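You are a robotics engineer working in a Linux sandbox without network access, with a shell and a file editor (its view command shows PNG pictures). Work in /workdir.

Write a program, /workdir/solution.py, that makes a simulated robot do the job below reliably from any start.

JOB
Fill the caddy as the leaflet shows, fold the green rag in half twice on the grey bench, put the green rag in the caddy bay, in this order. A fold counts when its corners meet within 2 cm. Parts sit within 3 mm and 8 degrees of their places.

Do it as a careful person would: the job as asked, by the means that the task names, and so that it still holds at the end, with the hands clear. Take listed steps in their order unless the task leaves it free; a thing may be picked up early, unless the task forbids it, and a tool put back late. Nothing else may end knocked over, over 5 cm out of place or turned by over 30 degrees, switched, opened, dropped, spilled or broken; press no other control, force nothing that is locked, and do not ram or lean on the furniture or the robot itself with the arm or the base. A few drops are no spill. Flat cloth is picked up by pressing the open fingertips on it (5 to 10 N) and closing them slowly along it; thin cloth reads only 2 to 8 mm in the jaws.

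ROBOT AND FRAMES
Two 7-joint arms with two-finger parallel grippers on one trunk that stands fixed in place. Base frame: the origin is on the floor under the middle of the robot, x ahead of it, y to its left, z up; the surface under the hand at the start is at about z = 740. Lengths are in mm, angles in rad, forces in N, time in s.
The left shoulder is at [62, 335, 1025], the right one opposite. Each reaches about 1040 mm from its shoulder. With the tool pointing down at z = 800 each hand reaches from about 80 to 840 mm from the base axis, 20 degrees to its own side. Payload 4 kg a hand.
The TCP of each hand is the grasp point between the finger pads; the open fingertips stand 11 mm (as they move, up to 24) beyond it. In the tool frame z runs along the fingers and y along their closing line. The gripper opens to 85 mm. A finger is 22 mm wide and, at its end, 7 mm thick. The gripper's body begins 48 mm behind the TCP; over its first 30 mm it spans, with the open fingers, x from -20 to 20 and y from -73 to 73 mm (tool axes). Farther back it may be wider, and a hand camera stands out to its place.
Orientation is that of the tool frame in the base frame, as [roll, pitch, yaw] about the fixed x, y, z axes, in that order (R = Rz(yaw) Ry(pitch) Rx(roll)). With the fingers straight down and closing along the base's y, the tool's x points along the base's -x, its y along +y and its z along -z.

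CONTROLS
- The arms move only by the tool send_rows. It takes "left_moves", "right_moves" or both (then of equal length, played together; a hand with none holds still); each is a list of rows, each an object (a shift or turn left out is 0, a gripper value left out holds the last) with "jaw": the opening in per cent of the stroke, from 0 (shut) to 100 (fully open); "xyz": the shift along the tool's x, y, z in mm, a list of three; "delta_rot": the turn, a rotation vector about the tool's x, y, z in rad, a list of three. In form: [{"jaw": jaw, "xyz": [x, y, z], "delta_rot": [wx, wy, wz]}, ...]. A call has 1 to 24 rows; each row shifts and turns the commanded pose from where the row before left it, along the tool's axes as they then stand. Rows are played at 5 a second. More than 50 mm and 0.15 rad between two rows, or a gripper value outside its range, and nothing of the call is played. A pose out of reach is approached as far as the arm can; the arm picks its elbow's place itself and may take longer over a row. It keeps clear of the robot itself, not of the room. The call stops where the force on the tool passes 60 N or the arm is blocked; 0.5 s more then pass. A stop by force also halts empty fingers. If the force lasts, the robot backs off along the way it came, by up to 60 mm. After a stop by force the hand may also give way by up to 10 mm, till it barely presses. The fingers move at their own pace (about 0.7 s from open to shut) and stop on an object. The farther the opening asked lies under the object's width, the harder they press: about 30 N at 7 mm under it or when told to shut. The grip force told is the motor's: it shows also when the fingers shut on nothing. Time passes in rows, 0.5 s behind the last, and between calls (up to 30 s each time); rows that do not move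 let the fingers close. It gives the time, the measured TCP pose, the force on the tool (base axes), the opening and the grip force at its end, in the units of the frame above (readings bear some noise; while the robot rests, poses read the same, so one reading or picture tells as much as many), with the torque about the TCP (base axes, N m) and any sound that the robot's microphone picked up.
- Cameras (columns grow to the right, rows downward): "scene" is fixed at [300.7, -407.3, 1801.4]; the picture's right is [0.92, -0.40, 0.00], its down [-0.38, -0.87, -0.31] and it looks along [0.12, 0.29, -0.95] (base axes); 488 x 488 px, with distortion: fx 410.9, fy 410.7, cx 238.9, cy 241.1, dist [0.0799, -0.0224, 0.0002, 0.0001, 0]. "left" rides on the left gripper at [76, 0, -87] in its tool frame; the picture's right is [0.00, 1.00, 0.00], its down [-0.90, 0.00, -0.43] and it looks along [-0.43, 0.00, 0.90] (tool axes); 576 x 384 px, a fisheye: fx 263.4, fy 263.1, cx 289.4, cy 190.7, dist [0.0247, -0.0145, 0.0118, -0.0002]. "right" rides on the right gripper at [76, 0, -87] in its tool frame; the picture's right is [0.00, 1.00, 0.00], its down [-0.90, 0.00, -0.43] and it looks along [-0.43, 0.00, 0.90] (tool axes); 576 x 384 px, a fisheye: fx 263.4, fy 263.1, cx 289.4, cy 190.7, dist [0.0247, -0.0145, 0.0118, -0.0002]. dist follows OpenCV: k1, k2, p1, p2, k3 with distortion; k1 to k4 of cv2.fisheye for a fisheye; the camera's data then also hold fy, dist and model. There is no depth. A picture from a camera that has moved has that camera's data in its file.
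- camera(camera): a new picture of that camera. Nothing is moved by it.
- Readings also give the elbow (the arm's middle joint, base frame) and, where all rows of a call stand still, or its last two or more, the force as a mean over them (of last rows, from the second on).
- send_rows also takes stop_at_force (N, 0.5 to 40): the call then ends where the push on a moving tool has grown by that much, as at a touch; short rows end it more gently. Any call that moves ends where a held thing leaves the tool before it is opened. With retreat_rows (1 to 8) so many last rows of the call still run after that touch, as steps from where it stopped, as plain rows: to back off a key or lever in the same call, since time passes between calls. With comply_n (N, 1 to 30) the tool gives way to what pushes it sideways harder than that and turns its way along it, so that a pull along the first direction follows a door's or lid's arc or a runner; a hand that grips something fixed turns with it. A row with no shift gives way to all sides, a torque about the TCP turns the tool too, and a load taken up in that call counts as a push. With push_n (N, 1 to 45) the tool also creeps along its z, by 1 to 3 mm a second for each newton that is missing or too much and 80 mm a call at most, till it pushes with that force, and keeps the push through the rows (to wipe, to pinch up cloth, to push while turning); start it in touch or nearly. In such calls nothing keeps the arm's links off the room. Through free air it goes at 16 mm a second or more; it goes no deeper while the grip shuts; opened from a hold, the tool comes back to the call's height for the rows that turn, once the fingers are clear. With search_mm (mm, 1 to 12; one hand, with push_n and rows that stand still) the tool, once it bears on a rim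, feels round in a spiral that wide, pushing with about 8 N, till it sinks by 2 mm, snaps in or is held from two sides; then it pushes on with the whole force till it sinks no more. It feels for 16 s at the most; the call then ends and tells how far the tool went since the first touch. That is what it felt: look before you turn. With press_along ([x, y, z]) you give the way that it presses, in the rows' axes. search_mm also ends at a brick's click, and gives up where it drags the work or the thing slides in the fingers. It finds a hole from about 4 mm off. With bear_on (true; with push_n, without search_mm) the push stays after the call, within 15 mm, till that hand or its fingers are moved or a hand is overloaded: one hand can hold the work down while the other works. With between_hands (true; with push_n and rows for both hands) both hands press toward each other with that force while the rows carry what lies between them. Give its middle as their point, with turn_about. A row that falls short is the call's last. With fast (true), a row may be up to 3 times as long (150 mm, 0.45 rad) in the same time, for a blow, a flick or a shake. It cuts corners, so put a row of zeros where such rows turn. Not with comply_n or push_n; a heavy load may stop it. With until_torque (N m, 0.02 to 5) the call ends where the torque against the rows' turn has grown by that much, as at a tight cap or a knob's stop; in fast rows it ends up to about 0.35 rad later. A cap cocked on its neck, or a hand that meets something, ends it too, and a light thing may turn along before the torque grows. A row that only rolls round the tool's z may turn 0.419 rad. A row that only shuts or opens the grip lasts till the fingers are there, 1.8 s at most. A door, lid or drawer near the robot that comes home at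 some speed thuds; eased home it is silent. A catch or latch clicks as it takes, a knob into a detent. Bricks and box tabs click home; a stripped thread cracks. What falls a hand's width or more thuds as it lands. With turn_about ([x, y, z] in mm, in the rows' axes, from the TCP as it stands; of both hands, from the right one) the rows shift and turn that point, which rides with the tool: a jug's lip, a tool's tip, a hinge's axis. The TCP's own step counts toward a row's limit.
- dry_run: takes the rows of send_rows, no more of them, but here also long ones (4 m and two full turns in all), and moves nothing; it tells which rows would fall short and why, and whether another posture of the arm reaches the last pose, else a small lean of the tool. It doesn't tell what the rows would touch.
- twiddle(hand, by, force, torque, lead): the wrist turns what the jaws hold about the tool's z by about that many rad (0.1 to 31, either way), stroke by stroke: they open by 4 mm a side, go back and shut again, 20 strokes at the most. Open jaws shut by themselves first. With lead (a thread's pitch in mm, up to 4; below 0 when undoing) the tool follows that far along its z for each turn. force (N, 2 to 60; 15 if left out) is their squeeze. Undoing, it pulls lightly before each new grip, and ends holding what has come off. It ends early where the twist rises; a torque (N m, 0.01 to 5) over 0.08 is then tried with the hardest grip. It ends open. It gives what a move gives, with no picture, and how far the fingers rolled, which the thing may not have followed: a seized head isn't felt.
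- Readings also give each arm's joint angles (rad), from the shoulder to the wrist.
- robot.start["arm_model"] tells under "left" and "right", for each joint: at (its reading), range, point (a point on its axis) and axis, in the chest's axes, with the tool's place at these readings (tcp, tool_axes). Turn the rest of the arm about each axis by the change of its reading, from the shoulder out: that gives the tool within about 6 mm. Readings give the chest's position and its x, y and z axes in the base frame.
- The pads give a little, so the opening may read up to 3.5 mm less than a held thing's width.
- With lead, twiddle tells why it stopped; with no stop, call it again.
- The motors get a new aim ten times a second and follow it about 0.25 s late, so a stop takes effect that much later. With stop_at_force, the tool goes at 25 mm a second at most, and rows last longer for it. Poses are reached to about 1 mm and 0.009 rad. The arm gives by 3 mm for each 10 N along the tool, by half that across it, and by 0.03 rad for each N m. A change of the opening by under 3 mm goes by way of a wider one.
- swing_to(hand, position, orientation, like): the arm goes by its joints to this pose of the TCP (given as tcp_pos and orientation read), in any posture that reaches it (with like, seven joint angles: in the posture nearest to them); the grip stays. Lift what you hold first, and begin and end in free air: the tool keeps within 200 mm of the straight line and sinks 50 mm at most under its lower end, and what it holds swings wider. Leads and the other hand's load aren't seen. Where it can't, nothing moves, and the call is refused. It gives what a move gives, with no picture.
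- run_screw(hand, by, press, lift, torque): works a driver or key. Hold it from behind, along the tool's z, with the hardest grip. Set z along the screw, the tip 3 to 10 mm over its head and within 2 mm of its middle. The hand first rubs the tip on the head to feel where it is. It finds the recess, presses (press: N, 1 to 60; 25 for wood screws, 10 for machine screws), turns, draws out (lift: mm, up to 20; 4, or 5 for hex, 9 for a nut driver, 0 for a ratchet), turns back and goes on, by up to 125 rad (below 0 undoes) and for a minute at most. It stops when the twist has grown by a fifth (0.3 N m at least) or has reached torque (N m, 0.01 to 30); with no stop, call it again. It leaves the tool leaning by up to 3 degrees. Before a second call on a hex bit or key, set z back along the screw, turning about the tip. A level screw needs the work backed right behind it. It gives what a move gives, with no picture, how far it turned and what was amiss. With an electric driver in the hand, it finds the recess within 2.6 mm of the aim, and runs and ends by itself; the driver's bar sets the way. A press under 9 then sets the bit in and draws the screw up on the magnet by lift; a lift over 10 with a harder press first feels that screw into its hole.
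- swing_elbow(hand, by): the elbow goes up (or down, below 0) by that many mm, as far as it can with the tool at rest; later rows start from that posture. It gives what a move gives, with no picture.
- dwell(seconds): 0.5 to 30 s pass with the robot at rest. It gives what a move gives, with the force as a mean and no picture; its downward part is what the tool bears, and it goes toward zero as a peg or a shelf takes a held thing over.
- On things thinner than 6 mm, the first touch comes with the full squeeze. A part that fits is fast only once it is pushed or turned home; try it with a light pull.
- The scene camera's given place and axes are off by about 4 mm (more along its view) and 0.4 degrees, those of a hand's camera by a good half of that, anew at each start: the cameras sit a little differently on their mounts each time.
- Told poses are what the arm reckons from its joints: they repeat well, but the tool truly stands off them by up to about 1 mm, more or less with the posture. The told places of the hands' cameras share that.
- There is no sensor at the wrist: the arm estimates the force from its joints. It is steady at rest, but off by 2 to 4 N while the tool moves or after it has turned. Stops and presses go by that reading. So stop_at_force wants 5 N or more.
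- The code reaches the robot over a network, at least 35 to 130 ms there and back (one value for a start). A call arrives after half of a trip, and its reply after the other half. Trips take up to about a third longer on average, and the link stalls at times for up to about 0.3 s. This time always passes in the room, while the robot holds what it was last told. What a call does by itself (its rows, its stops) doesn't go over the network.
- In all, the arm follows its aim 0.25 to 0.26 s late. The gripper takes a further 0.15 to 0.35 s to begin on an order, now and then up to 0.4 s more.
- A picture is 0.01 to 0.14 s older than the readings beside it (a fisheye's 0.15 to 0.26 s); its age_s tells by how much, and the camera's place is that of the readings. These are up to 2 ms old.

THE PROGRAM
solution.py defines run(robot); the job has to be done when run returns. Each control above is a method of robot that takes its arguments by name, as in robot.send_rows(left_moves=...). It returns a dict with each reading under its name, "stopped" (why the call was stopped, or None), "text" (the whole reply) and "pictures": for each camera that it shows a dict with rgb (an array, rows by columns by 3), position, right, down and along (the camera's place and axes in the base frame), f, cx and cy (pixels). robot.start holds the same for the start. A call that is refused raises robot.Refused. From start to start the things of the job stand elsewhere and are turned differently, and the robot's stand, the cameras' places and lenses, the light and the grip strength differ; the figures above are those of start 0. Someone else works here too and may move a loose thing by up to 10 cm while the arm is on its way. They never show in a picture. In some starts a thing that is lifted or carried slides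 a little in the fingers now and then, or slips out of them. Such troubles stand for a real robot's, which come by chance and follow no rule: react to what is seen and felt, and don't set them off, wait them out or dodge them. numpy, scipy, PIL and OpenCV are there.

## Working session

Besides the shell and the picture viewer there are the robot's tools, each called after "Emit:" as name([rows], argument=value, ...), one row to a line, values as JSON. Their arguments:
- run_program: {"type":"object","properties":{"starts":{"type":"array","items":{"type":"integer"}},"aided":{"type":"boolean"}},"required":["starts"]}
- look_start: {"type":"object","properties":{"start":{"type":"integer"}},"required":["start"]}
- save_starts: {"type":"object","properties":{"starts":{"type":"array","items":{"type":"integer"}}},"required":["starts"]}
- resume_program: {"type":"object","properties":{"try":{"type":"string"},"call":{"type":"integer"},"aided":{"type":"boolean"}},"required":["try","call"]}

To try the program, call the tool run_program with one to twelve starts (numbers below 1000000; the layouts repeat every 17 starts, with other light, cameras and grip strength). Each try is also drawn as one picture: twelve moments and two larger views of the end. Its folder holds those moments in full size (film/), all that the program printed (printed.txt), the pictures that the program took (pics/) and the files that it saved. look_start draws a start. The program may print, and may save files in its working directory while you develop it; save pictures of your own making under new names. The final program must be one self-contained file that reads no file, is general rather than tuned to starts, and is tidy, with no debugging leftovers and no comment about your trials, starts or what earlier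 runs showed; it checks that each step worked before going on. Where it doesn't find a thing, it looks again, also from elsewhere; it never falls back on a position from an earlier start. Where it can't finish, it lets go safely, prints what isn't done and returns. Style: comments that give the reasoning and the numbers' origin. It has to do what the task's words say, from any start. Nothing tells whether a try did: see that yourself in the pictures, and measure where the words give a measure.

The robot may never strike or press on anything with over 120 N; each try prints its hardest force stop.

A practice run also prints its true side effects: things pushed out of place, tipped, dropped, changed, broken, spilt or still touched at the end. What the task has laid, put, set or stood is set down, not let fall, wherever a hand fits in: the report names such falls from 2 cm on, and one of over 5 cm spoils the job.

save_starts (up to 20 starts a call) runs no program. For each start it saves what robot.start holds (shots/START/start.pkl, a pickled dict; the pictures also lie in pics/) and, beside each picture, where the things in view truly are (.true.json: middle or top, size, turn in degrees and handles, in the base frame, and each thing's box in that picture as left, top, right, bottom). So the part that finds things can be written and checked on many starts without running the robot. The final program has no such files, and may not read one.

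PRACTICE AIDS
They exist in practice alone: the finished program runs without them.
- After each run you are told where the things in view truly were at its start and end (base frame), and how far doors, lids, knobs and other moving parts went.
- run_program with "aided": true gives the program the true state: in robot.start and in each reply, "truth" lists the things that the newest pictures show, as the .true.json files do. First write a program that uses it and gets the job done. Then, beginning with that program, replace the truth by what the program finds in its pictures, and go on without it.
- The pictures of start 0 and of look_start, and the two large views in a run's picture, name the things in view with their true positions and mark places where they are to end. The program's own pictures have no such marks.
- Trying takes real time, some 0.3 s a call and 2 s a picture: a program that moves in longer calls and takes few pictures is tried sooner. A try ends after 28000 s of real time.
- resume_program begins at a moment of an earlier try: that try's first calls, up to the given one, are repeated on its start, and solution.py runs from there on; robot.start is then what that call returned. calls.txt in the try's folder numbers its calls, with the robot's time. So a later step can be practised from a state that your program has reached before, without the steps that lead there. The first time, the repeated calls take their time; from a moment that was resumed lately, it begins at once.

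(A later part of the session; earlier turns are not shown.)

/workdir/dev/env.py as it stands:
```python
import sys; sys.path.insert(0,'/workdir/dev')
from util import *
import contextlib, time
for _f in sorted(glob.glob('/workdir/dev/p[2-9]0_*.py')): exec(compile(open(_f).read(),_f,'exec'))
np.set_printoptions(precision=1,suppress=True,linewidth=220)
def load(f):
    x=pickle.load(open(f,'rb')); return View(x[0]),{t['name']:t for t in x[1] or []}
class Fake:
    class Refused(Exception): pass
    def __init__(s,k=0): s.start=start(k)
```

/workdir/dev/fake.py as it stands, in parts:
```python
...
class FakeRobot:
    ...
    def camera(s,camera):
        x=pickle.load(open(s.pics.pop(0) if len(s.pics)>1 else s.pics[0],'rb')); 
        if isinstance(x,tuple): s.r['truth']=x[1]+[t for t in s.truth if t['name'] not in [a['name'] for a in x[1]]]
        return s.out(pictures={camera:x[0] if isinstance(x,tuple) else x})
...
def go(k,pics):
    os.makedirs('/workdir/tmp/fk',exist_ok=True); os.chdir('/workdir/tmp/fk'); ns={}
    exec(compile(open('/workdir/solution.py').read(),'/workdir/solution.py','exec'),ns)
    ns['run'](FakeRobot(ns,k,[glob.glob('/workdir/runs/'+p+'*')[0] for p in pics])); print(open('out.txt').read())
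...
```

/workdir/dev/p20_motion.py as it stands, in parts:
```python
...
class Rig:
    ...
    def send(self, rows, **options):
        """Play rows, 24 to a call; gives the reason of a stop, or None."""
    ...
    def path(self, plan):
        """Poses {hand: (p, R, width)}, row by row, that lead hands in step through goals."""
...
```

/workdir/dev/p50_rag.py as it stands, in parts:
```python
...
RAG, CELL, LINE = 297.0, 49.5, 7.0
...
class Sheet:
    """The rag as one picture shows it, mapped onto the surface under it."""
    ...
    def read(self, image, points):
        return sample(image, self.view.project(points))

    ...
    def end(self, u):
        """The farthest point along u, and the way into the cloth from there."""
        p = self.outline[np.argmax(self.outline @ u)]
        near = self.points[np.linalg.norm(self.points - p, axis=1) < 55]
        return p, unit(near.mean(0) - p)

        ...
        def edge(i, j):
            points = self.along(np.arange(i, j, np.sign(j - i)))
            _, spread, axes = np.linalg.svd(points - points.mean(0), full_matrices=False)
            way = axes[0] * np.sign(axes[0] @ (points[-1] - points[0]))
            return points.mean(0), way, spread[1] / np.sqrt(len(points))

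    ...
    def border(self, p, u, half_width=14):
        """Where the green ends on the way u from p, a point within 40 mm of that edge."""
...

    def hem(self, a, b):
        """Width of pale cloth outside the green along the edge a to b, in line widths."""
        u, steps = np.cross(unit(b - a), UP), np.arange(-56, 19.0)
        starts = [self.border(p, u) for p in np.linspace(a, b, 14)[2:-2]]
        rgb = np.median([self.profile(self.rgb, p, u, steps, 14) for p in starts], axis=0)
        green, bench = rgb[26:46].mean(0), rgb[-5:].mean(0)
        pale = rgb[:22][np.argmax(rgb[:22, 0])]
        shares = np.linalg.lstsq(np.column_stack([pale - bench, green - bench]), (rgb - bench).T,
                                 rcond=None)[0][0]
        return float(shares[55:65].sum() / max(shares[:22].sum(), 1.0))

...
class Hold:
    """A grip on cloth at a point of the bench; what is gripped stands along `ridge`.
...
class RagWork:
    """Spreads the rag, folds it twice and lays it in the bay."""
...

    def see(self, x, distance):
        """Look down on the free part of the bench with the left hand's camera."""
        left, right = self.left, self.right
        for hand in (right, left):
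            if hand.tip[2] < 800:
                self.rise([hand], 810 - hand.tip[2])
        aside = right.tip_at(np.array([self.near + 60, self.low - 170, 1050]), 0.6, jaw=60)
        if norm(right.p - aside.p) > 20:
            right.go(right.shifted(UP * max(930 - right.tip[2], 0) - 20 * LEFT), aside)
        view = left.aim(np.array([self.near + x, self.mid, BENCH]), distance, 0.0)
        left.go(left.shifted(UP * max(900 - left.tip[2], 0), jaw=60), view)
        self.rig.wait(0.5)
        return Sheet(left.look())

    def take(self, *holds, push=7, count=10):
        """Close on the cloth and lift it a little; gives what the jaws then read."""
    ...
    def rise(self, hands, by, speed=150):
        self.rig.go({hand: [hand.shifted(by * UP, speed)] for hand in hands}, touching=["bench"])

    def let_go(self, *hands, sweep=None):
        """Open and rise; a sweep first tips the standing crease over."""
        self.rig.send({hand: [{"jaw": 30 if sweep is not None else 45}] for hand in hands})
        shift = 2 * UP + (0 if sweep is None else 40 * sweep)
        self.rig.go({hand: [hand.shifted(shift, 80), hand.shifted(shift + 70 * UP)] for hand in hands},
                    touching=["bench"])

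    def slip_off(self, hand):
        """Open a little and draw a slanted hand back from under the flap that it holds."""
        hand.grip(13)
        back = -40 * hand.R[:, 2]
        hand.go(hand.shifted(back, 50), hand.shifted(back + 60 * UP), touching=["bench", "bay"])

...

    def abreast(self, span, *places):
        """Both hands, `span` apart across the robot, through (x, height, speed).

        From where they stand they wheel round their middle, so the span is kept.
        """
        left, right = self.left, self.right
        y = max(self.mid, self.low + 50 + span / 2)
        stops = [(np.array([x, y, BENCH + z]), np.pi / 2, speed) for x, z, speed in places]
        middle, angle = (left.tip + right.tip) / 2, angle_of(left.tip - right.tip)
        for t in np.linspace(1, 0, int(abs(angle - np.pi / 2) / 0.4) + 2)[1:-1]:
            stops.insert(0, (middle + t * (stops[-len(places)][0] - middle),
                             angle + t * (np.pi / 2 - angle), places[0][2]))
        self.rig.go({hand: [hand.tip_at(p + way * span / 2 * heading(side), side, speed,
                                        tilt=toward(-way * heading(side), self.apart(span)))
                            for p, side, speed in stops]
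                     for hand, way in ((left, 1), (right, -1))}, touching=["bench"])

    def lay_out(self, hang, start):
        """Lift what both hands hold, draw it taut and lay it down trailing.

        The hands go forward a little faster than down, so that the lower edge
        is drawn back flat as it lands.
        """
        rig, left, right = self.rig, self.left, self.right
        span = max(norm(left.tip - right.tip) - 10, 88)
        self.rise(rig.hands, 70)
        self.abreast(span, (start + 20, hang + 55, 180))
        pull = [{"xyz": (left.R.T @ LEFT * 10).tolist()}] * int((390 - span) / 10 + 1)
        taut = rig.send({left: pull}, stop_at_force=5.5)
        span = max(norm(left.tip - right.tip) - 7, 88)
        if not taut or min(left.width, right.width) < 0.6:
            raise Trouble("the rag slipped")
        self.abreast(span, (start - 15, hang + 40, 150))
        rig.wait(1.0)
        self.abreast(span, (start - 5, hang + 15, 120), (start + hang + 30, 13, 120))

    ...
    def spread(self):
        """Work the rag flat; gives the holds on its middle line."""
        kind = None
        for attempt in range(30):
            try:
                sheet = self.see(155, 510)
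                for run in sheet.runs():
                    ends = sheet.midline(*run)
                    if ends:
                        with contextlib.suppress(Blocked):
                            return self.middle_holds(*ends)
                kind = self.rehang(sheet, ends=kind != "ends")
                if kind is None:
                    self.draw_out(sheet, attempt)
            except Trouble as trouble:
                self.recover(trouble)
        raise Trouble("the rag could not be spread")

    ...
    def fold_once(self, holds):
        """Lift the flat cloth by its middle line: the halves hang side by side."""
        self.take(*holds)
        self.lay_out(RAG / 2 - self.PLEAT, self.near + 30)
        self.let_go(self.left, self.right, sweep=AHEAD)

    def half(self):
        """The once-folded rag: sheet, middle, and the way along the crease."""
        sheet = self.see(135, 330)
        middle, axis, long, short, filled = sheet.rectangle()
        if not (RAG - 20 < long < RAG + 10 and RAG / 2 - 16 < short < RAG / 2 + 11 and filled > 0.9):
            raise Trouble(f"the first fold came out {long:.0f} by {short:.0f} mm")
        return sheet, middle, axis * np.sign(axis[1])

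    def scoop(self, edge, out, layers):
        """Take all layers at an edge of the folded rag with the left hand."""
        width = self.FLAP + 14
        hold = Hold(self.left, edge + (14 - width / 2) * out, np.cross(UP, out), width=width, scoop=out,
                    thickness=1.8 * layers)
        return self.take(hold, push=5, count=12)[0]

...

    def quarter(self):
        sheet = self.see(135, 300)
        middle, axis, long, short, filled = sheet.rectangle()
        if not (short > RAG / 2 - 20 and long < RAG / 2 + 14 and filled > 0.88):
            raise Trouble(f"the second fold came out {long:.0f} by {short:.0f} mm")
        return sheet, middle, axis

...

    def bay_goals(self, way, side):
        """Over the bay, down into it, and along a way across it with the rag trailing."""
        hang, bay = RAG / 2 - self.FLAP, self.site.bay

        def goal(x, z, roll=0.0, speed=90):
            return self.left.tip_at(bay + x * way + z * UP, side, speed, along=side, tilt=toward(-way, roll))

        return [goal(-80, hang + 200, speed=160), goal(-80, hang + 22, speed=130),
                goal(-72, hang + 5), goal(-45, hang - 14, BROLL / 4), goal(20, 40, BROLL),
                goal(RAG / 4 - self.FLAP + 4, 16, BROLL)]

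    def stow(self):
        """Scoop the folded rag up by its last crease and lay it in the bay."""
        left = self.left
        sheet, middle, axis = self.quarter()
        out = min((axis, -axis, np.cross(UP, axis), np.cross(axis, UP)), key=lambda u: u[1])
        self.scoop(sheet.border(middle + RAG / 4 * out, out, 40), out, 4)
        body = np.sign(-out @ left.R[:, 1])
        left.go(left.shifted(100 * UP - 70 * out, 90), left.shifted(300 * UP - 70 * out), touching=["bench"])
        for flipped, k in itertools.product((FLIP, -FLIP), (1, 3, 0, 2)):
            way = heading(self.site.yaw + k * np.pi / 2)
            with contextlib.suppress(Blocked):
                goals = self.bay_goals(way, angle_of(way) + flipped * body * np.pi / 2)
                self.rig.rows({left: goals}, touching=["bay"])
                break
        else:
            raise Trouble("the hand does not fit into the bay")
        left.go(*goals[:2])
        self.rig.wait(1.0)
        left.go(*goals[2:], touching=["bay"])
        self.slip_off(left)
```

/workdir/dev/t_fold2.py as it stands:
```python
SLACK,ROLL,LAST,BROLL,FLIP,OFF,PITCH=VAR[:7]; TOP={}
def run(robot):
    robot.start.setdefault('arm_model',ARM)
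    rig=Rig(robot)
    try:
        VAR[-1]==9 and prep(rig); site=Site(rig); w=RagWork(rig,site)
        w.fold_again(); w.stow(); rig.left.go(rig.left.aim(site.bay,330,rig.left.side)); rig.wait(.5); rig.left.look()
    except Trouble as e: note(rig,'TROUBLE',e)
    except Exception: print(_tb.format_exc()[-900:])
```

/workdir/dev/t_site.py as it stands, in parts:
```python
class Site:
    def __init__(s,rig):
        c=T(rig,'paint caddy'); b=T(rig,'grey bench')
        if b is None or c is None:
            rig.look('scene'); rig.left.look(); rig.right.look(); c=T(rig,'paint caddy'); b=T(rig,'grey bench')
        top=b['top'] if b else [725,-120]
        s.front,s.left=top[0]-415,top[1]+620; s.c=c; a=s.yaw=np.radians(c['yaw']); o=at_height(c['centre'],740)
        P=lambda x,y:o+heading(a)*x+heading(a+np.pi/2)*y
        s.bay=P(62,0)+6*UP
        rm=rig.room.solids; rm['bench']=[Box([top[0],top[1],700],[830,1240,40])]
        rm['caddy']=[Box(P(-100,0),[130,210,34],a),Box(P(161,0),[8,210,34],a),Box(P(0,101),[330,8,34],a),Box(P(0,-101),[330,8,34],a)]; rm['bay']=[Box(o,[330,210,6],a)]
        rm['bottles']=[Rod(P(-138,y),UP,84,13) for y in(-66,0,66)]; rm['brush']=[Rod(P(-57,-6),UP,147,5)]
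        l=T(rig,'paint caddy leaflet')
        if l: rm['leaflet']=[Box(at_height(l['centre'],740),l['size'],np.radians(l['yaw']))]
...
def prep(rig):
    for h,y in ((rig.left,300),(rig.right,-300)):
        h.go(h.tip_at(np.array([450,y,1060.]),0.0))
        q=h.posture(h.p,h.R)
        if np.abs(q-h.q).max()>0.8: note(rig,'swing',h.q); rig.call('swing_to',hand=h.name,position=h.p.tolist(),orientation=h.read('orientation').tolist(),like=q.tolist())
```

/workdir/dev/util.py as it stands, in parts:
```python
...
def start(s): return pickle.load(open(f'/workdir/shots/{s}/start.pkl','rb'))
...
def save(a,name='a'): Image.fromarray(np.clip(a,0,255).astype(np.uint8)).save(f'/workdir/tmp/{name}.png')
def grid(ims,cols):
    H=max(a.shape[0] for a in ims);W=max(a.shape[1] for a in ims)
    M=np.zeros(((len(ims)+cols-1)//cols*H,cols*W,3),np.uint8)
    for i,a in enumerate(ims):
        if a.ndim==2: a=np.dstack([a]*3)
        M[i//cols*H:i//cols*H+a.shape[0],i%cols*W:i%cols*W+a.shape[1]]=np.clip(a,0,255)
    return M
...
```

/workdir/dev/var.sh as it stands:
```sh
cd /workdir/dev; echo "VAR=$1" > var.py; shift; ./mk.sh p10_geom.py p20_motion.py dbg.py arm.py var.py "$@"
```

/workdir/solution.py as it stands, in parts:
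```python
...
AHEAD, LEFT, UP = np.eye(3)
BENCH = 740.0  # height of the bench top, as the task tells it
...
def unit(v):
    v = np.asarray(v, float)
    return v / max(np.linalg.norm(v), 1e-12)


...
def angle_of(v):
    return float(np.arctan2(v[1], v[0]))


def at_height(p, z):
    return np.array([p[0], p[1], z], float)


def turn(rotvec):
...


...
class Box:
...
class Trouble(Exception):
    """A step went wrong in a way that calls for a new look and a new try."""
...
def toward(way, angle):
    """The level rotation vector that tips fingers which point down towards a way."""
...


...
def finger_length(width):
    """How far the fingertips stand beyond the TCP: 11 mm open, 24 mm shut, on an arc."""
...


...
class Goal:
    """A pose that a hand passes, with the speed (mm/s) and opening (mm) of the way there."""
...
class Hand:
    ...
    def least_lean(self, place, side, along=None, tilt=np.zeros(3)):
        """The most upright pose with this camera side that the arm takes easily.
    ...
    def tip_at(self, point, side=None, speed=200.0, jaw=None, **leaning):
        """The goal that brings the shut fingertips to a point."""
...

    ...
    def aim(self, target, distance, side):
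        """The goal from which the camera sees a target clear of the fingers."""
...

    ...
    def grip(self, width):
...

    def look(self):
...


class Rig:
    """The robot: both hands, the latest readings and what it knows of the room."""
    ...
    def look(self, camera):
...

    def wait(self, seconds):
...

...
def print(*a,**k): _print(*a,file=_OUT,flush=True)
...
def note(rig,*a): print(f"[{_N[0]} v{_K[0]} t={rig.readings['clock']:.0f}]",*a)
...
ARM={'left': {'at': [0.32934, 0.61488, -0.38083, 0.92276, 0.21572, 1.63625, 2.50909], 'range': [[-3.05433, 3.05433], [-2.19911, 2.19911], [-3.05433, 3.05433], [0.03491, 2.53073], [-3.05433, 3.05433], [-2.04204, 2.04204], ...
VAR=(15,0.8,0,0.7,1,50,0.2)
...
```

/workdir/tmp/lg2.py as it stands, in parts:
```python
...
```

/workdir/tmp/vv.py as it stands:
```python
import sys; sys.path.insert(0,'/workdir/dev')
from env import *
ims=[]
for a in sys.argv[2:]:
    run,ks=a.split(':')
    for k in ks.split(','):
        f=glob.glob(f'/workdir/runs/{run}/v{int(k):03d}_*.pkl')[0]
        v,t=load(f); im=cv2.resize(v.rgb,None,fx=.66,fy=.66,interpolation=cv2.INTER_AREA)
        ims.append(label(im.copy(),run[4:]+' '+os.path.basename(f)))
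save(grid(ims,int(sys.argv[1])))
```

View /workdir/tmp/a.png

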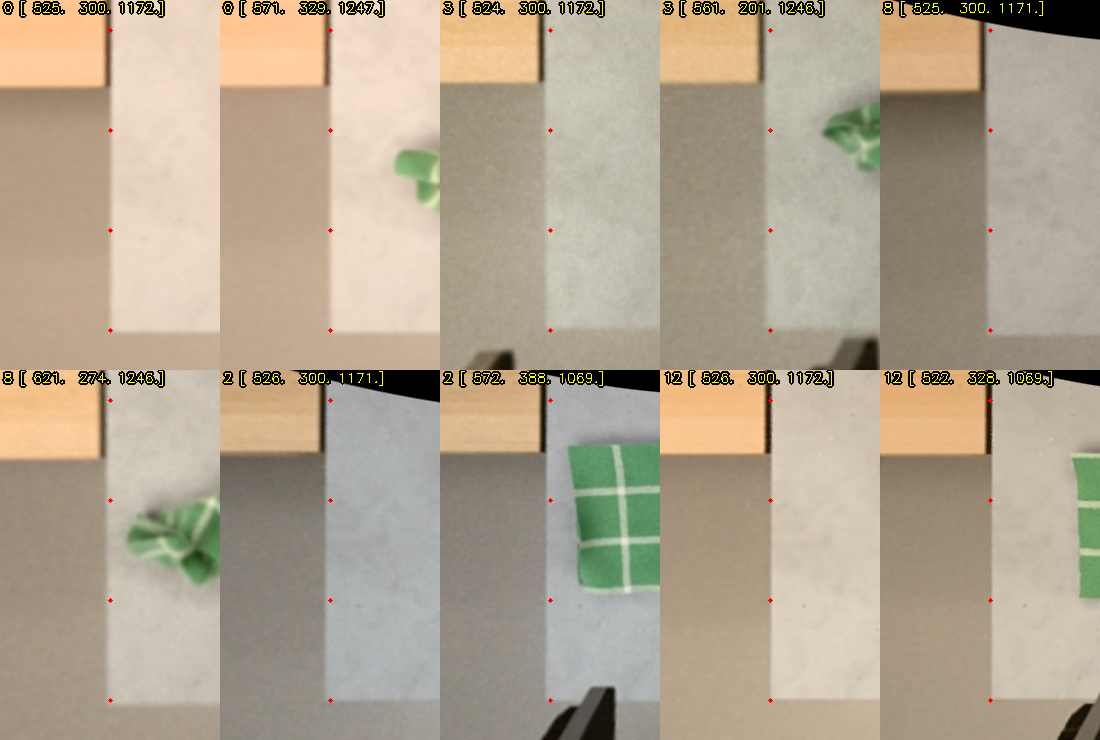

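```bash
cd /workdir; python3 - <<'EOF'
s=open('dev/p50_rag.py').read()
a=s.index('    def scoop(self, edge, out, layers):'); b=s.index('    def quarter(self):')
s=s[:a]+'''    def take_overhang(self, edge, out):
        """Grip the cloth that juts over the bench at `edge`, one finger from below.

        On the bench a fingertip rides over the lowest layer; here it gets under all.
        """
        left, side, width = self.left, angle_of(np.cross(out, UP)), 56.0
        jut = edge[1] - self.high

        def goal(y, z, width, speed):  # for the tip of the lower pad
            pad = at_height(edge, BENCH + z) + (y - jut) * out
            pose = left.least_lean(lambda R: pad - R @ [0, -width / 2, finger_length(width)], side,
                                   along=side, tilt=toward(-out, 0.9))
            return Goal(*pose, jaw=width, speed=speed)

        under = -0.8 * jut  # the slanted pad then passes beneath the cloth's edge
        left.go(goal(jut + 14, 170, width, 200), goal(jut + 14, 30, width, 200),
                goal(jut + 14, under, width, 100))
        left.go(goal(11, under, width, 50), goal(6, 2, width, 50),
                *[goal(5, 2, w, 50) for w in np.linspace(width, 0, 9)[1:]], touching=["bench"])
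        left.grip(0)
        if left.width < self.HELD:
            raise Trouble("the fingers missed the rag's end")

    def fold_again(self):
        """Carry the half's left end over onto the right one."""
        left = self.left
        sheet, middle, e = self.half()
        n = np.cross(e, UP)
        ends = [sheet.border(middle + way * RAG / 2 * e - 20 * n, way * e, 40) + 20 * n for way in (-1, 1)]
        hem = sheet.hem(ends[0] + 40 * n, ends[0] - 70 * n) > 0.45
        ends[0 if hem else 1] += e * (-LINE if hem else LINE)
        self.take_overhang(ends[1], e)
        # On a triangle over the new crease the lifted cloth hangs plumb and pulls at nothing.
        side, crease = left.side, at_height(np.mean(ends, axis=0), BENCH)
        reach = (left.tip - crease) @ e
        left.go(*[left.tip_at(crease + x * e + z * UP, side, 90, along=side, tilt=toward(e, roll))
                  for x, z, roll in ((0, reach - SLACK, 0), (35 - reach, 50, ROLL), (-reach - LAST, 17, ROLL))],
                touching=["bench"])
        self.slip_off(left)

'''+s[b:]
s=s.replace('''        self.scoop(sheet.border(middle + RAG / 4 * out, out, 40), out, 4)
''','''        edge = sheet.border(middle + RAG / 4 * out, out, 40)
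        self.take(Hold(left, edge + (7 - self.FLAP / 2) * out, np.cross(UP, out), width=self.FLAP + 14,
                       scoop=out, thickness=7.0), push=5, count=12)
''')
s=s.replace("np.cross(axis, UP)), key=lambda u: u[1])","np.cross(axis, UP)), key=lambda u: -u[1])")
s=s.replace("    def abreast(self, span, *places):","    def abreast(self, span, *places, left_at=None):")
s=s.replace("        y = max(self.mid, self.low + 50 + span / 2)\n","        y = max(self.mid, self.low + 50 + span / 2) if left_at is None else left_at - span / 2\n")
s=s.replace("def lay_out(self, hang, start):","def lay_out(self, hang, start, left_at=None):")
s=s.replace("self.abreast(span, (start - 15, hang + 40, 150))","self.abreast(span, (start - 15, hang + 40, 150), left_at=left_at)")
s=s.replace("(start + hang + 30, 13, 120))","(start + hang + 30, 13, 120), left_at=left_at)")
s=s.replace("self.lay_out(RAG / 2 - self.PLEAT, self.near + 30)","self.lay_out(RAG / 2 - self.PLEAT, self.site.front + 50, left_at=self.high + 5)")
s=s.replace('''    def see(self, x, distance):
        """Look down on the free part of the bench with the left hand's camera."""''','''    def see(self, x, y, distance):
        """Look down on a place of the bench with the left hand's camera."""''')
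s=s.replace("np.array([self.near + x, self.mid, BENCH]), distance","np.array([x, y, BENCH]), distance")
s=s.replace("self.see(155, 510)","self.see(self.near + 155, self.mid, 510)").replace("self.see(135, 330)","self.see(self.site.front + 150, self.high - 100, 300)").replace("self.see(135, 300)","self.see(self.site.front + 150, self.high - 195, 280)")
open('dev/p50_rag.py','w').write(s)
t=open('dev/t_site.py').read()
t=t.replace("rm['caddy']=","rm['neighbour']=[Box([s.front+645,s.left+405,700],[800,800,40])]; rm['caddy']=")
open('dev/t_site.py','w').write(t)
open('dev/t_fold2.py','w').write('''SLACK,ROLL,LAST,BROLL,FLIP,RELAY=VAR[:6]; TOP={}
def run(robot):
    robot.start.setdefault('arm_model',ARM)
    rig=Rig(robot)
    try:
        VAR[-1]==9 and prep(rig); site=Site(rig); w=RagWork(rig,site)
        if RELAY:
            sheet=w.see(540,230,330); ends=[sheet.border(sheet.end(unit(AHEAD+way*LEFT))[0]-22*way*LEFT,AHEAD) for way in (1,-1)]
            e=unit(ends[0]-ends[1]); n=np.cross(e,UP)
            w.take(*[Hold(h,p-6*n,e,scoop=n,thickness=4.) for h,p in zip(rig.hands,ends)],push=5,count=12)
            w.lay_out(RAG/2-28,site.front+50,left_at=w.high+5); w.let_go(w.left,w.right,sweep=AHEAD); note(rig,'relaid')
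        w.fold_again(); w.stow(); rig.left.go(rig.left.aim(site.bay,330,rig.left.side)); rig.wait(.5); rig.left.look()
    except Trouble as e: note(rig,'TROUBLE',e)
    except Exception: print(_tb.format_exc()[-900:])
''')
EOF
dev/var.sh "(15,0.8,0,0.7,1,0,9)" p50_rag.py dbg_rag.py t_site.py t_fold2.py;  python3 dev/fake.py 2 027_start2/v009 032_start15/v002 2>&1 | tail -20 | cut -c1-150;  dev/var.sh "(15,0.8,0,0.7,1,0,9)" p50_rag.py dbg_rag.py t_site.py t_fold2.py; sed -i 's/        w.fold_again(); w.stow()/        w.half(); w.stow()/' solution.py; python3 dev/fake.py 15 027_start2/v009 032_start15/v002 2>&1 | tail -20 | cut -c1-150
```

```text
[8 v1 t=17] HALF top-bottom [[-3, -3], [-8, -6]] z [2, 1, 1, 1] [297.6 144.9   0.9]
[11 v1 t=24] TROUBLE the way is blocked by the other arm

[8 v1 t=16] HALF top-bottom [[-3, -3], [-8, -6]] z [2, 1, 1, 1] [297.6 144.9   0.9]
[11 v2 t=18] QUARTER [156.  154.1   0.9] moved-fixed [17, -21, -7] max 179 x [50, 24, -42, -34] y [-85, -48, 69, 64] z [24, 38, 1, 1]
[16 v2 t=27] take L w2.6 c3@68
[17 v2 t=30] TROUBLE the hand does not fit into the bay
```

```bash
cd /workdir; python3 - <<'EOF'
s=open('dev/p50_rag.py').read()
s=s.replace("    def see(self, x, y, distance):","    def see(self, x, y, distance, room=170):")
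s=s.replace('''"""Look down on a place of the bench with the left hand's camera."""''','''"""Look down with the left hand's camera; the right hand makes so much room."""''')
s=s.replace("aside = right.tip_at(np.array([self.near + 60, self.low - 170, 1050]), 0.6, jaw=60)","aside = right.tip_at(np.array([self.near + 60, max(self.low - room, -520), 1050]), 0.6, jaw=60)")
s=s.replace("self.high - 100, 300)","self.high - 100, 300, room=600)").replace("self.high - 195, 280)","self.high - 195, 280, room=600)")
open('dev/p50_rag.py','w').write(s)
EOF
dev/var.sh "(15,0.8,0,0.7,1,0,9)" p50_rag.py dbg_rag.py t_site.py t_fold2.py;  python3 dev/fake.py 2 027_start2/v009 032_start15/v002 2>&1 | tail -20 | cut -c1-150; sed -i 's/        w.fold_again(); w.stow()/        w.half(); w.stow()/' solution.py; for k in 15 0 8 4 10; do python3 dev/fake.py $k 027_start2/v009 032_start15/v002 2>&1 | tail -2 | cut -c1-150; done;  dev/var.sh "(15,0.8,0,0.7,1,1)" p50_rag.py dbg_rag.py t_site.py t_fold2.py
```

```text
[8 v1 t=16] HALF top-bottom [[-3, -3], [-8, -6]] z [2, 1, 1, 1] [297.6 144.9   0.9]
[11 v1 t=23] TROUBLE the way is blocked by the caddy

[23 v2 t=45] STOWED max 179 x [50, 24, -42, -34] y [-85, -48, 69, 64] z [24, 38, 1, 1] centre [ 66.  404.8   2. ] None 0.28

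[22 v2 t=42] STOWED max 179 x [50, 24, -42, -34] y [-85, -48, 69, 64] z [24, 38, 1, 1] centre [ 47.4 419.8   2. ] None 0.28

[22 v2 t=42] STOWED max 179 x [50, 24, -42, -34] y [-85, -48, 69, 64] z [24, 38, 1, 1] centre [-16.2 374.4   2. ] None 0.28

[22 v2 t=43] STOWED max 179 x [50, 24, -42, -34] y [-85, -48, 69, 64] z [24, 38, 1, 1] centre [108.2 249.1   2. ] None 0.28

[22 v2 t=43] STOWED max 179 x [50, 24, -42, -34] y [-85, -48, 69, 64] z [24, 38, 1, 1] centre [ 53.2 552.9   2. ] None 0.28
```

Emit:
resume_program(try="016_start15", call=84, aided=true)

```text
start 15: the program ran to its end; ended at 309 s after 44 calls; force stops 0; side effects: none; picture: runs/033_start15/film.png
truly, at the start (base frame, mm): paint caddy middle [530.0, -130.0, 757.0], turned 178.0 degrees; orange dropper bottle middle [611.0, -354.0, 779.0], turned 115.0 degrees; brown dropper bottle middle [606.0, -607.0, 779.0], turned 170.0 degrees; grey dropper bottle middle [417.0, -558.0, 779.0], turned 130.0 degrees; yellow pigment jar middle [669.0, -472.0, 761.0], turned -139.0 degrees; white rinsing cup middle [393.0, -398.0, 768.0], turned 77.0 degrees; red stippling brush middle [510.0, -435.0, 818.0], turned -90.0 degrees; green rag middle [539.0, 184.0, 759.0], its own corners [[556.0, 240.0, 746.0], [454.0, 213.0, 743.0], [617.0, 201.0, 762.0], [638.0, 213.0, 741.0]], 25% lying open; grey bench top [775.0, -70.0, 740.0], turned -90.0 degrees; caddy bay top [468.0, -128.0, 746.0], turned 178.0 degrees; bottle board middle [515.0, -435.0, 753.0], turned -90.0 degrees; paint caddy leaflet middle [853.0, -194.0, 873.0], turned -90.0 degrees
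truly, at the end (base frame, mm): paint caddy middle [530.0, -130.0, 757.0], turned 178.0 degrees; orange dropper bottle middle [611.0, -354.0, 779.0], turned 115.0 degrees; brown dropper bottle middle [606.0, -607.0, 779.0], turned 170.0 degrees; grey dropper bottle middle [417.0, -558.0, 779.0], turned 130.0 degrees; yellow pigment jar middle [669.0, -472.0, 761.0], turned -139.0 degrees; white rinsing cup middle [393.0, -398.0, 768.0], turned 77.0 degrees; red stippling brush middle [510.0, -435.0, 818.0], turned -90.0 degrees; green rag middle [462.0, -131.0, 756.0], its own corners [[526.0, -224.0, 748.0], [530.0, -217.0, 747.0], [529.0, -167.0, 748.0], [517.0, -157.0, 747.0]], 28% lying open; grey bench top [775.0, -70.0, 740.0], turned -90.0 degrees; caddy bay top [468.0, -128.0, 746.0], turned 178.0 degrees; bottle board middle [515.0, -435.0, 753.0], turned -90.0 degrees; paint caddy leaflet middle [853.0, -194.0, 873.0], turned -90.0 degrees
```

```bash
cd /workdir; cat runs/033*/out.txt | cut -c1-170; python3 tmp/vv.py 3 033_start15:$(ls runs/033_start15/v* | sed 's/.*v0*\([0-9]*\)_.*/\1/' | tail -n +2| paste -sd,)
```

```text
[8 v1 t=231] take L w2.4 c3@111 R w2.4 c0@126 d249
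[14 v1 t=242] laid z[1, 7, -9, -8] span 249 open 0.45 2.4 2.4
[16 v1 t=246] relaid
[20 v2 t=257] HALF top-bottom [[4, -4], [3, -5]] z [1, 8, -9, -8] [298.1 145.7   0.9]
[24 v2 t=270] held 2.7 moved-fixed [-6, -17, -10] max 25 x [-2, -5, 0, 6] y [-10, -6, 4, 14] z [1, 8, 15, 14]
[26 v2 t=273] off moved-fixed [-5, -16, -8] max 23 x [0, -4, 2, 4] y [-10, -7, 3, 13] z [1, 7, 13, 12]
[29 v3 t=277] QUARTER [157.  144.2   0.9] moved-fixed [-5, -16, -8] max 23 x [0, -4, 2, 4] y [-10, -7, 3, 13] z [1, 7, 13, 12]
[34 v3 t=286] take L w4.4 c3@120
[39 v3 t=302] held 4.1 moved-fixed [5, -58, 0] max 68 x [0, 4, 4, -8] y [-33, -26, 24, 34] z [8, 7, 8, 7]
[41 v3 t=306] off moved-fixed [5, -58, 0] max 68 x [0, 4, 4, -8] y [-33, -26, 24, 34] z [8, 7, 8, 7]
[41 v3 t=306] STOWED max 68 x [0, 4, 4, -8] y [-33, -26, 24, 34] z [8, 7, 8, 7] centre [-6.  -3.2 10. ] None 0.28
```

View /workdir/tmp/a.png

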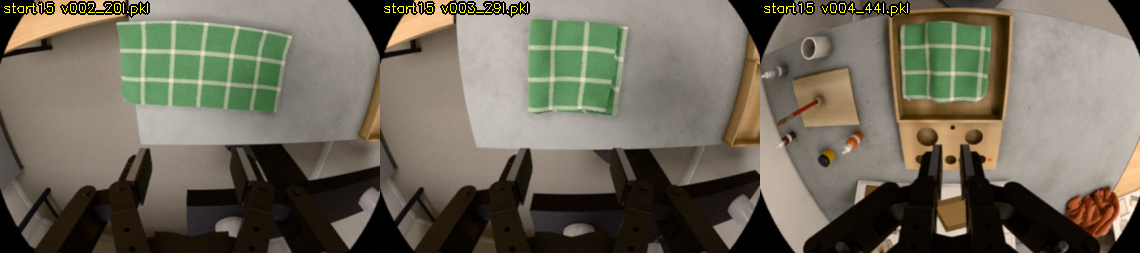

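```bash
cd /workdir; python3 tmp/lg2.py 033_start15 21 41 c | sed 's/{.*//; s/\[ *4[0-9][0-9]\. -5[0-9][0-9]\. 10[0-9][0-9]\.\]//' ; python3 - <<'EOF'
import sys; sys.path.insert(0,'/workdir/dev')
from env import *
fs=sorted(glob.glob('/workdir/runs/033_start15/film/*.png')); print([os.path.basename(f) for f in fs])
ims=[np.array(Image.open(f).convert('RGB')) for f in fs[-3:]]; print(ims[0].shape)
v=load(glob.glob('/workdir/runs/033_start15/v004*')[0])[0]; ims.append(cv2.resize(v.rgb[10:190,190:390],None,fx=2,fy=2))
save(grid(ims,4))
EOF
```

```text
21 send [517. 590. 753.]  [[435, 282, 741], [431, 286, 748], [451, 579, 731], [454, 574, 732]] 
22 send [518. 574. 761.]  [[434, 285, 741], [431, 289, 748], [451, 585, 758], [454, 577, 752]] 
23 send [518. 574. 761.]  [[434, 285, 741], [431, 289, 748], [451, 585, 758], [454, 577, 752]] 
24 send [502. 295. 768.]  [[434, 275, 741], [431, 279, 748], [436, 289, 755], [442, 299, 754]] 
25 send [502. 295. 768.]  [[434, 275, 741], [431, 279, 747], [436, 288, 753], [440, 299, 752]] 
26 send [500. 266. 855.]  [[434, 275, 741], [430, 278, 747], [436, 288, 753], [438, 298, 752]] 
27 send [462. 355. 932.]  [[434, 275, 741], [430, 278, 747], [436, 288, 753], [438, 298, 752]] 
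28 dwel [462. 355. 932.]  [[434, 275, 741], [430, 278, 747], [436, 288, 753], [438, 298, 752]] 
29 came [462. 355. 932.]  [[434, 275, 741], [430, 278, 747], [436, 288, 753], [438, 298, 752]] 
30 send [508. 417. 769.]  [[434, 275, 741], [430, 278, 747], [436, 288, 753], [438, 298, 752]] 
31 send [508. 416. 766.]  [[434, 275, 741], [430, 278, 747], [436, 288, 753], [438, 298, 752]] 
32 send [508. 396. 769.]  [[432, 266, 741], [429, 269, 748], [435, 282, 750], [438, 293, 750]] 
33 send [506. 396. 785.]  [[432, 265, 741], [429, 269, 747], [435, 283, 750], [437, 294, 749]] 
34 send [507. 396. 785.]  [[432, 265, 741], [429, 269, 747], [435, 284, 749], [438, 294, 749]] 
35 send [ 501.  326. 1086.]  [[435, 336, 913], [446, 331, 908], [437, 323, 946], [446, 308, 952]] 
36 send [ 461. -167. 1089.]  [[559, -192, 938], [565, -168, 932], [557, -142, 970], [544, -134, 973]] 
37 send [ 467. -207.  914.]  [[530, -219, 747], [530, -213, 747], [528, -186, 773], [521, -187, 778]] 
38 dwel [ 467. -207.  913.]  [[530, -219, 747], [530, -213, 747], [529, -184, 773], [522, -185, 779]] 
39 send [469. -62. 780.]  [[526, -224, 748], [530, -217, 747], [529, -167, 748], [517, -157, 747]] 
40 send [470. -62. 781.]  [[526, -224, 748], [530, -217, 747], [529, -167, 748], [517, -157, 747]] 
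41 send [470. -36. 870.]  [[526, -224, 748], [530, -217, 747], [529, -167, 748], [517, -157, 747]] 
['00_212s.png', '01_224s.png', '02_224s.png', '03_236s.png', '04_252s.png', '05_252s.png', '06_266s.png', '07_266s.png', '08_280s.png', '09_295s.png', '10_295s.png', '11_309s.png']
(400, 640, 3)
```

View /workdir/tmp/a.png

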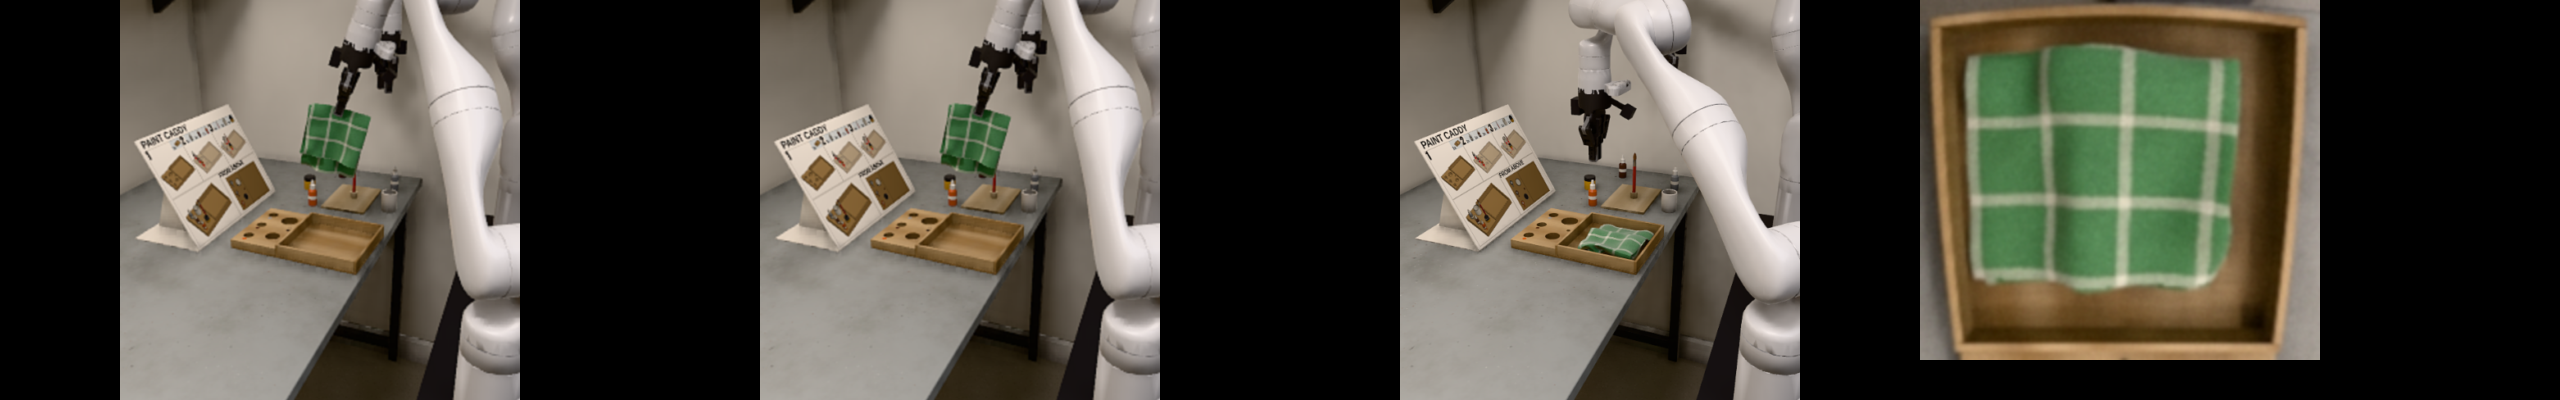

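```bash
cd /workdir; python3 - <<'EOF'
s=open('dev/p50_rag.py').read()
a=s.index("        left.go(*[left.tip_at(crease + x * e"); b=s.index("        self.slip_off(left)\n\n    def quarter")
s=s[:a]+'''        arc = ((reach - 8, 35, -0.6), (0.62 * reach, 80, -0.2), (15, reach - SLACK, 0.0),
               (-35, 95, 0.3), (35 - reach, 52, ROLL), (-reach - LAST, 19, ROLL))
        for x, z, roll in arc:
            left.go(left.tip_at(crease + x * e + z * UP, side, 90, along=side, tilt=toward(e, roll)), touching=["bench"])
'''+s[b:]
s=s.replace('''        self.slip_off(left)

    def quarter''','''        self.slip_off(left)
        self.pat(ends[0] + 14 * e - 35 * n, e)

    def pat(self, p, ridge):
        """Press a raised edge flat with the open fingertips."""
        hold = Hold(self.left, p, ridge, width=50.0)
        self.left.go(self.left.tip_at(hold.p + 70 * UP, hold.side, jaw=50), Goal(hold.tcp + 6 * UP, hold.R, speed=60),
                     touching=["bench"])
        self.rig.send({self.left: [{}] * 5}, push_n=6)
        self.rise([self.left], 70)

    def quarter''')
open('dev/p50_rag.py','w').write(s)
EOF
sed -i 's/\[{}\] \* 5/[{"xyz": [0, 0, 0]}] * 5/' dev/p50_rag.py
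dev/var.sh "(10,0.9,4,0.7,-1,0,9)" p50_rag.py dbg_rag.py t_site.py t_fold2.py;  python3 dev/fake.py 15 033_start15/v002 033_start15/v003 2>&1 | tail -20 | cut -c1-150; dev/var.sh "(10,0.9,4,0.7,-1,0)" p50_rag.py dbg_rag.py t_site.py t_fold2.py; sed -n 98,102p runs/033_start15/calls.txt; head -2 runs/033_start15/calls.txt
```

```text
[8 v1 t=17] HALF top-bottom [[4, -4], [3, -5]] z [1, 8, -9, -8] [298.1 145.7   0.9]
[17 v1 t=32] held 2.6 moved-fixed [-20, -292, 13] max 297 x [-8, -12, 8, 11] y [-148, -144, 149, 144] z [1, 8, -9, -8]
[19 v1 t=34] off moved-fixed [-20, -292, 13] max 297 x [-8, -12, 8, 11] y [-148, -144, 149, 144] z [1, 8, -9, -8]
[25 v2 t=46] QUARTER [157.  144.2   0.9] moved-fixed [-5, -16, -8] max 23 x [0, -4, 2, 4] y [-10, -7, 3, 13] z [1, 7, 13, 12]
[30 v2 t=55] take L w2.6 c3@118
[34 v2 t=68] held 2.6 moved-fixed [-5, -16, -8] max 23 x [0, -4, 2, 4] y [-10, -7, 3, 13] z [1, 7, 13, 12]
[36 v2 t=70] off moved-fixed [-5, -16, -8] max 23 x [0, -4, 2, 4] y [-10, -7, 3, 13] z [1, 7, 13, 12]
[36 v2 t=70] STOWED max 23 x [0, -4, 2, 4] y [-10, -7, 3, 13] z [1, 7, 13, 12] centre [ 38.  476.8  -1. ] None 0.27

98 242.2 s send_rows
99 243.5 s send_rows
100 245.8 s send_rows
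101 252.0 s send_rows
102 255.5 s send_rows
1 5.4 s send_rows
2 6.1 s send_rows
```

Emit:
resume_program(try="033_start15", call=101, aided=true)

```text
start 15: the program ran to its end; ended at 321 s after 34 calls; force stops 0; side effects: none; picture: runs/034_start15/film.png
truly, at the start (base frame, mm): paint caddy middle [530.0, -130.0, 757.0], turned 178.0 degrees; orange dropper bottle middle [611.0, -354.0, 779.0], turned 115.0 degrees; brown dropper bottle middle [606.0, -607.0, 779.0], turned 170.0 degrees; grey dropper bottle middle [417.0, -558.0, 779.0], turned 130.0 degrees; yellow pigment jar middle [669.0, -472.0, 761.0], turned -139.0 degrees; white rinsing cup middle [393.0, -398.0, 768.0], turned 77.0 degrees; red stippling brush middle [510.0, -435.0, 818.0], turned -90.0 degrees; green rag middle [539.0, 184.0, 759.0], its own corners [[556.0, 240.0, 746.0], [454.0, 213.0, 743.0], [617.0, 201.0, 762.0], [638.0, 213.0, 741.0]], 25% lying open; grey bench top [775.0, -70.0, 740.0], turned -90.0 degrees; caddy bay top [468.0, -128.0, 746.0], turned 178.0 degrees; bottle board middle [515.0, -435.0, 753.0], turned -90.0 degrees; paint caddy leaflet middle [853.0, -194.0, 873.0], turned -90.0 degrees
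truly, at the end (base frame, mm): paint caddy middle [530.0, -130.0, 757.0], turned 178.0 degrees; orange dropper bottle middle [611.0, -354.0, 779.0], turned 115.0 degrees; brown dropper bottle middle [606.0, -607.0, 779.0], turned 170.0 degrees; grey dropper bottle middle [417.0, -558.0, 779.0], turned 130.0 degrees; yellow pigment jar middle [669.0, -472.0, 761.0], turned -139.0 degrees; white rinsing cup middle [393.0, -398.0, 768.0], turned 77.0 degrees; red stippling brush middle [510.0, -435.0, 818.0], turned -90.0 degrees; green rag middle [465.0, -131.0, 754.0], its own corners [[403.0, -201.0, 747.0], [400.0, -207.0, 749.0], [404.0, -213.0, 752.0], [394.0, -178.0, 750.0]], 26% lying open; grey bench top [775.0, -70.0, 740.0], turned -90.0 degrees; caddy bay top [468.0, -128.0, 746.0], turned 178.0 degrees; bottle board middle [515.0, -435.0, 753.0], turned -90.0 degrees
```

```bash
cd /workdir; cat runs/034*/out.txt | cut -c1-170; python3 tmp/lg2.py 034_start15 5 41 c | sed 's/{.*//; s/\[ *4[0-9][0-9]\. -5[0-9][0-9]\. 10[0-9][0-9]\.\]//' | grep send | uniq -f 5
```

```text
[3 v1 t=257] HALF top-bottom [[4, -4], [3, -5]] z [1, 8, -9, -8] [298.1 145.7   0.9]
[12 v1 t=274] held 2.7 moved-fixed [-6, -2, -12] max 12 x [-2, -5, 1, 5] y [-2, 0, -4, 6] z [1, 6, 16, 15]
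[14 v1 t=279] off moved-fixed [-4, -2, -6] max 10 x [0, -4, 1, 4] y [-2, 1, -4, 6] z [1, 3, 8, 8]
[20 v2 t=291] QUARTER [150.9 149.3   0.9] moved-fixed [-4, -2, -6] max 10 x [0, -4, 1, 3] y [-2, 1, -4, 6] z [1, 3, 7, 8]
[25 v2 t=301] take L w2.4 c3@126
[29 v2 t=314] held 2.4 moved-fixed [2, -9, -3] max 36 x [2, -1, 4, -6] y [-2, -7, -13, 22] z [7, 9, 12, 10]
[31 v2 t=318] off moved-fixed [2, -8, -3] max 36 x [3, 0, 4, -6] y [-1, -7, -13, 22] z [7, 9, 12, 10]
[31 v2 t=318] STOWED max 36 x [3, 0, 4, -6] y [-1, -7, -13, 22] z [7, 9, 12, 10] centre [-3.  -3.2  8. ] None 0.26
5 send [516. 574. 760.]  [[435, 285, 741], [431, 289, 748], [451, 584, 757], [453, 577, 752]] 
7 send [515. 561. 792.]  [[435, 286, 741], [431, 290, 748], [448, 570, 791], [451, 565, 783]] 
8 send [514. 514. 843.]  [[435, 286, 741], [431, 290, 748], [447, 518, 845], [450, 517, 832]] 
9 send [509. 448. 876.]  [[435, 286, 741], [432, 290, 748], [442, 444, 878], [446, 446, 864]] 
10 send [506. 391. 859.]  [[435, 286, 741], [432, 290, 748], [444, 372, 851], [449, 379, 838]] 
11 send [503. 328. 807.]  [[435, 286, 741], [432, 290, 748], [452, 306, 776], [458, 322, 773]] 
12 send [502. 290. 774.]  [[435, 285, 741], [432, 288, 746], [438, 283, 756], [442, 294, 755]] 
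13 send [502. 290. 774.]  [[435, 285, 741], [431, 288, 745], [438, 282, 753], [441, 293, 752]] 
14 send [500. 258. 858.]  [[435, 285, 741], [431, 288, 743], [436, 283, 748], [439, 293, 748]] 
15 send [466. 305. 771.]  [[435, 285, 741], [431, 288, 743], [436, 283, 747], [439, 292, 748]] 
16 send [466. 305. 766.]  [[435, 285, 741], [431, 288, 741], [436, 283, 743], [439, 293, 744]] 
17 send [467. 304. 836.]  [[435, 285, 741], [431, 288, 743], [436, 283, 747], [438, 293, 748]] 
23 send [512. 402. 774.]  [[436, 267, 741], [432, 270, 743], [437, 265, 747], [438, 293, 746]] 
24 send [511. 402. 789.]  [[434, 273, 741], [430, 275, 743], [435, 270, 747], [436, 299, 746]] 
26 send [ 508.  332. 1089.]  [[442, 336, 915], [438, 332, 919], [442, 312, 919], [443, 317, 956]] 
27 send [ 466. -208.  912.]  [[403, -204, 747], [401, -214, 749], [410, -224, 747], [408, -226, 777]] 
29 send [469. -62. 780.]  [[403, -202, 747], [400, -207, 749], [405, -213, 752], [395, -178, 750]] 
30 send [469. -62. 781.]  [[403, -201, 747], [400, -207, 749], [404, -213, 752], [394, -178, 750]] 
32 send [ 426. -126.  988.]  [[403, -201, 747], [400, -207, 749], [404, -213, 752], [394, -178, 750]] 
```

```bash
cd /workdir; python3 - <<'EOF'
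s=open('dev/p50_rag.py').read()
a=s.index("    def fold_again(self):"); b=s.index("    def quarter(self):")
s=s[:a]+'''    def fold_again(self):
        """Carry the half's left end over onto the right one; the new crease juts out in its turn."""
        left = self.left
        sheet, middle, e = self.half()
        n = np.cross(e, UP)
        fixed, moved = (sheet.near_corner(middle + way * RAG / 2 * e - RAG / 4 * n, way * e, n) for way in (-1, 1))
        length = (moved - fixed) @ e
        self.take_overhang(moved + RAG / 4 * n, e)
        inside, along = (moved - left.tip) @ e, (left.tip - moved) @ n
        # The pale hem lies outside the green that was measured, at one end or the other.
        hem = LINE if sheet.hem(fixed + 115 * n, fixed + 5 * n) > 0.45 else -LINE
        side, reach = left.side, (length - hem) / 2 - inside

        def arc(crease, *points):
            left.go(*[left.tip_at(at_height(crease, BENCH + z) + x * e, side, 90, along=side, tilt=toward(e, roll))
                      for x, z, roll in points], touching=["bench"])

        # Up before inwards, and never taut: stiff cloth would shove or drag its lower half.
        shift = self.high + JUT - (left.tip - reach * e)[1]
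        arc(left.tip + (shift - reach) * e, (reach - shift + 20, 35, -0.7), (reach + PULL, 50, -0.4),
            (0.62 * reach, 85, -0.2), (15, reach - 10, 0.0))
        self.rig.wait(0.5)
        fixed = Sheet(left.look()).near_corner(fixed + shift * e, -e, n)
        arc(fixed + (inside - hem + reach) * e + along * n,
            (-35, 95, 0.3), (35 - reach, 52, ROLL), (-reach - LAST, 19, ROLL))
        self.slip_off(left)

'''+s[b:]
s=s.replace('''    def hem(self, a, b):''','''    def near_corner(self, guess, out, n):
        """The green's corner near a guess, where an end facing `out` meets the edge facing -n."""
        p, q = self.border(guess + 35 * n, out, 24), self.border(guess - 35 * out, -n, 24)
        return p + n * ((q - p) @ n)

    def hem(self, a, b):''')
a=s.index("        edge = sheet.border(middle + RAG / 4 * out, out, 40)"); b=s.index("        for flipped, k in")
s=s[:a]+'''        self.take_overhang(sheet.border(middle + RAG / 4 * out, out, 40), out)
        hang, side, p = RAG / 2 - (sheet.border(middle + RAG / 4 * out, out, 40) - left.tip) @ out, left.side, left.tip
        left.go(*[left.tip_at(p - x * out + z * UP, side, 90, along=side, tilt=toward(-out, roll))
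                  for x, z, roll in ((8, 35, 0.6), (50, 95, 0.2), (80, 160, 0), (80, 300, 0))], touching=["bench"])
        body = 1
'''+s[b:]
s=s.replace("def bay_goals(self, way, side):","def bay_goals(self, way, side, hang):").replace("        hang, bay = RAG / 2 - self.FLAP, self.site.bay\n","        bay = self.site.bay\n")
s=s.replace("goal(RAG / 4 - self.FLAP + 4, 16, BROLL)","goal(hang - RAG / 4 + 4, 18, BROLL)").replace("flipped * body * np.pi / 2)","flipped * body * np.pi / 2, hang)")
s=s.replace("self.high - 195, 280","self.high - 60, 280")
open('dev/p50_rag.py','w').write(s)
EOF
sed -i 's/^SLACK,ROLL,LAST,BROLL,FLIP,RELAY=VAR\[:6\]/JUT,PULL,ROLL,LAST,BROLL,FLIP,RELAY=VAR[:7]/' dev/t_fold2.py
dev/var.sh "(30,0,0.9,4,0.8,-1,0,9)" p50_rag.py dbg_rag.py t_site.py t_fold2.py; sed -i 's/near_corner(fixed + shift \* e/near_corner(fixed/' solution.py; for k in 15 13; do python3 dev/fake.py $k 033_start15/v002 033_start15/v002 033_start15/v003 2>&1 | tail -20 | cut -c1-150; done; dev/var.sh "(30,0,0.9,4,0.8,-1,0)" p50_rag.py dbg_rag.py t_site.py t_fold2.py
```

```text
[8 v1 t=17] HALF top-bottom [[4, -4], [3, -5]] z [1, 8, -9, -8] [298.1 145.7   0.9]
[15 v2 t=33] held 2.6 moved-fixed [-20, -292, 13] max 297 x [-8, -12, 8, 11] y [-148, -144, 149, 144] z [1, 8, -9, -8]
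[17 v2 t=36] off moved-fixed [-20, -292, 13] max 297 x [-8, -12, 8, 11] y [-148, -144, 149, 144] z [1, 8, -9, -8]
[20 v3 t=39] QUARTER [157.  144.2   0.9] moved-fixed [-5, -16, -8] max 23 x [0, -4, 2, 4] y [-10, -7, 3, 13] z [1, 7, 13, 12]
[25 v3 t=55] TROUBLE the hand does not fit into the bay

[8 v1 t=17] HALF top-bottom [[4, -4], [3, -5]] z [1, 8, -9, -8] [298.1 145.7   0.9]
[8 v1 t=17] TROUBLE the way is blocked by the neighbour
```

```bash
cd /workdir; sed -i 's|side, reach = left.side, (length - hem) / 2 - inside|side, reach = left.side, (length + hem) / 2 - inside|' dev/p50_rag.py; dev/var.sh "(30,0,0.9,4,0.8,-1,0)" p50_rag.py dbg_rag.py t_site.py t_fold2.py
```

```text
(no output)
```

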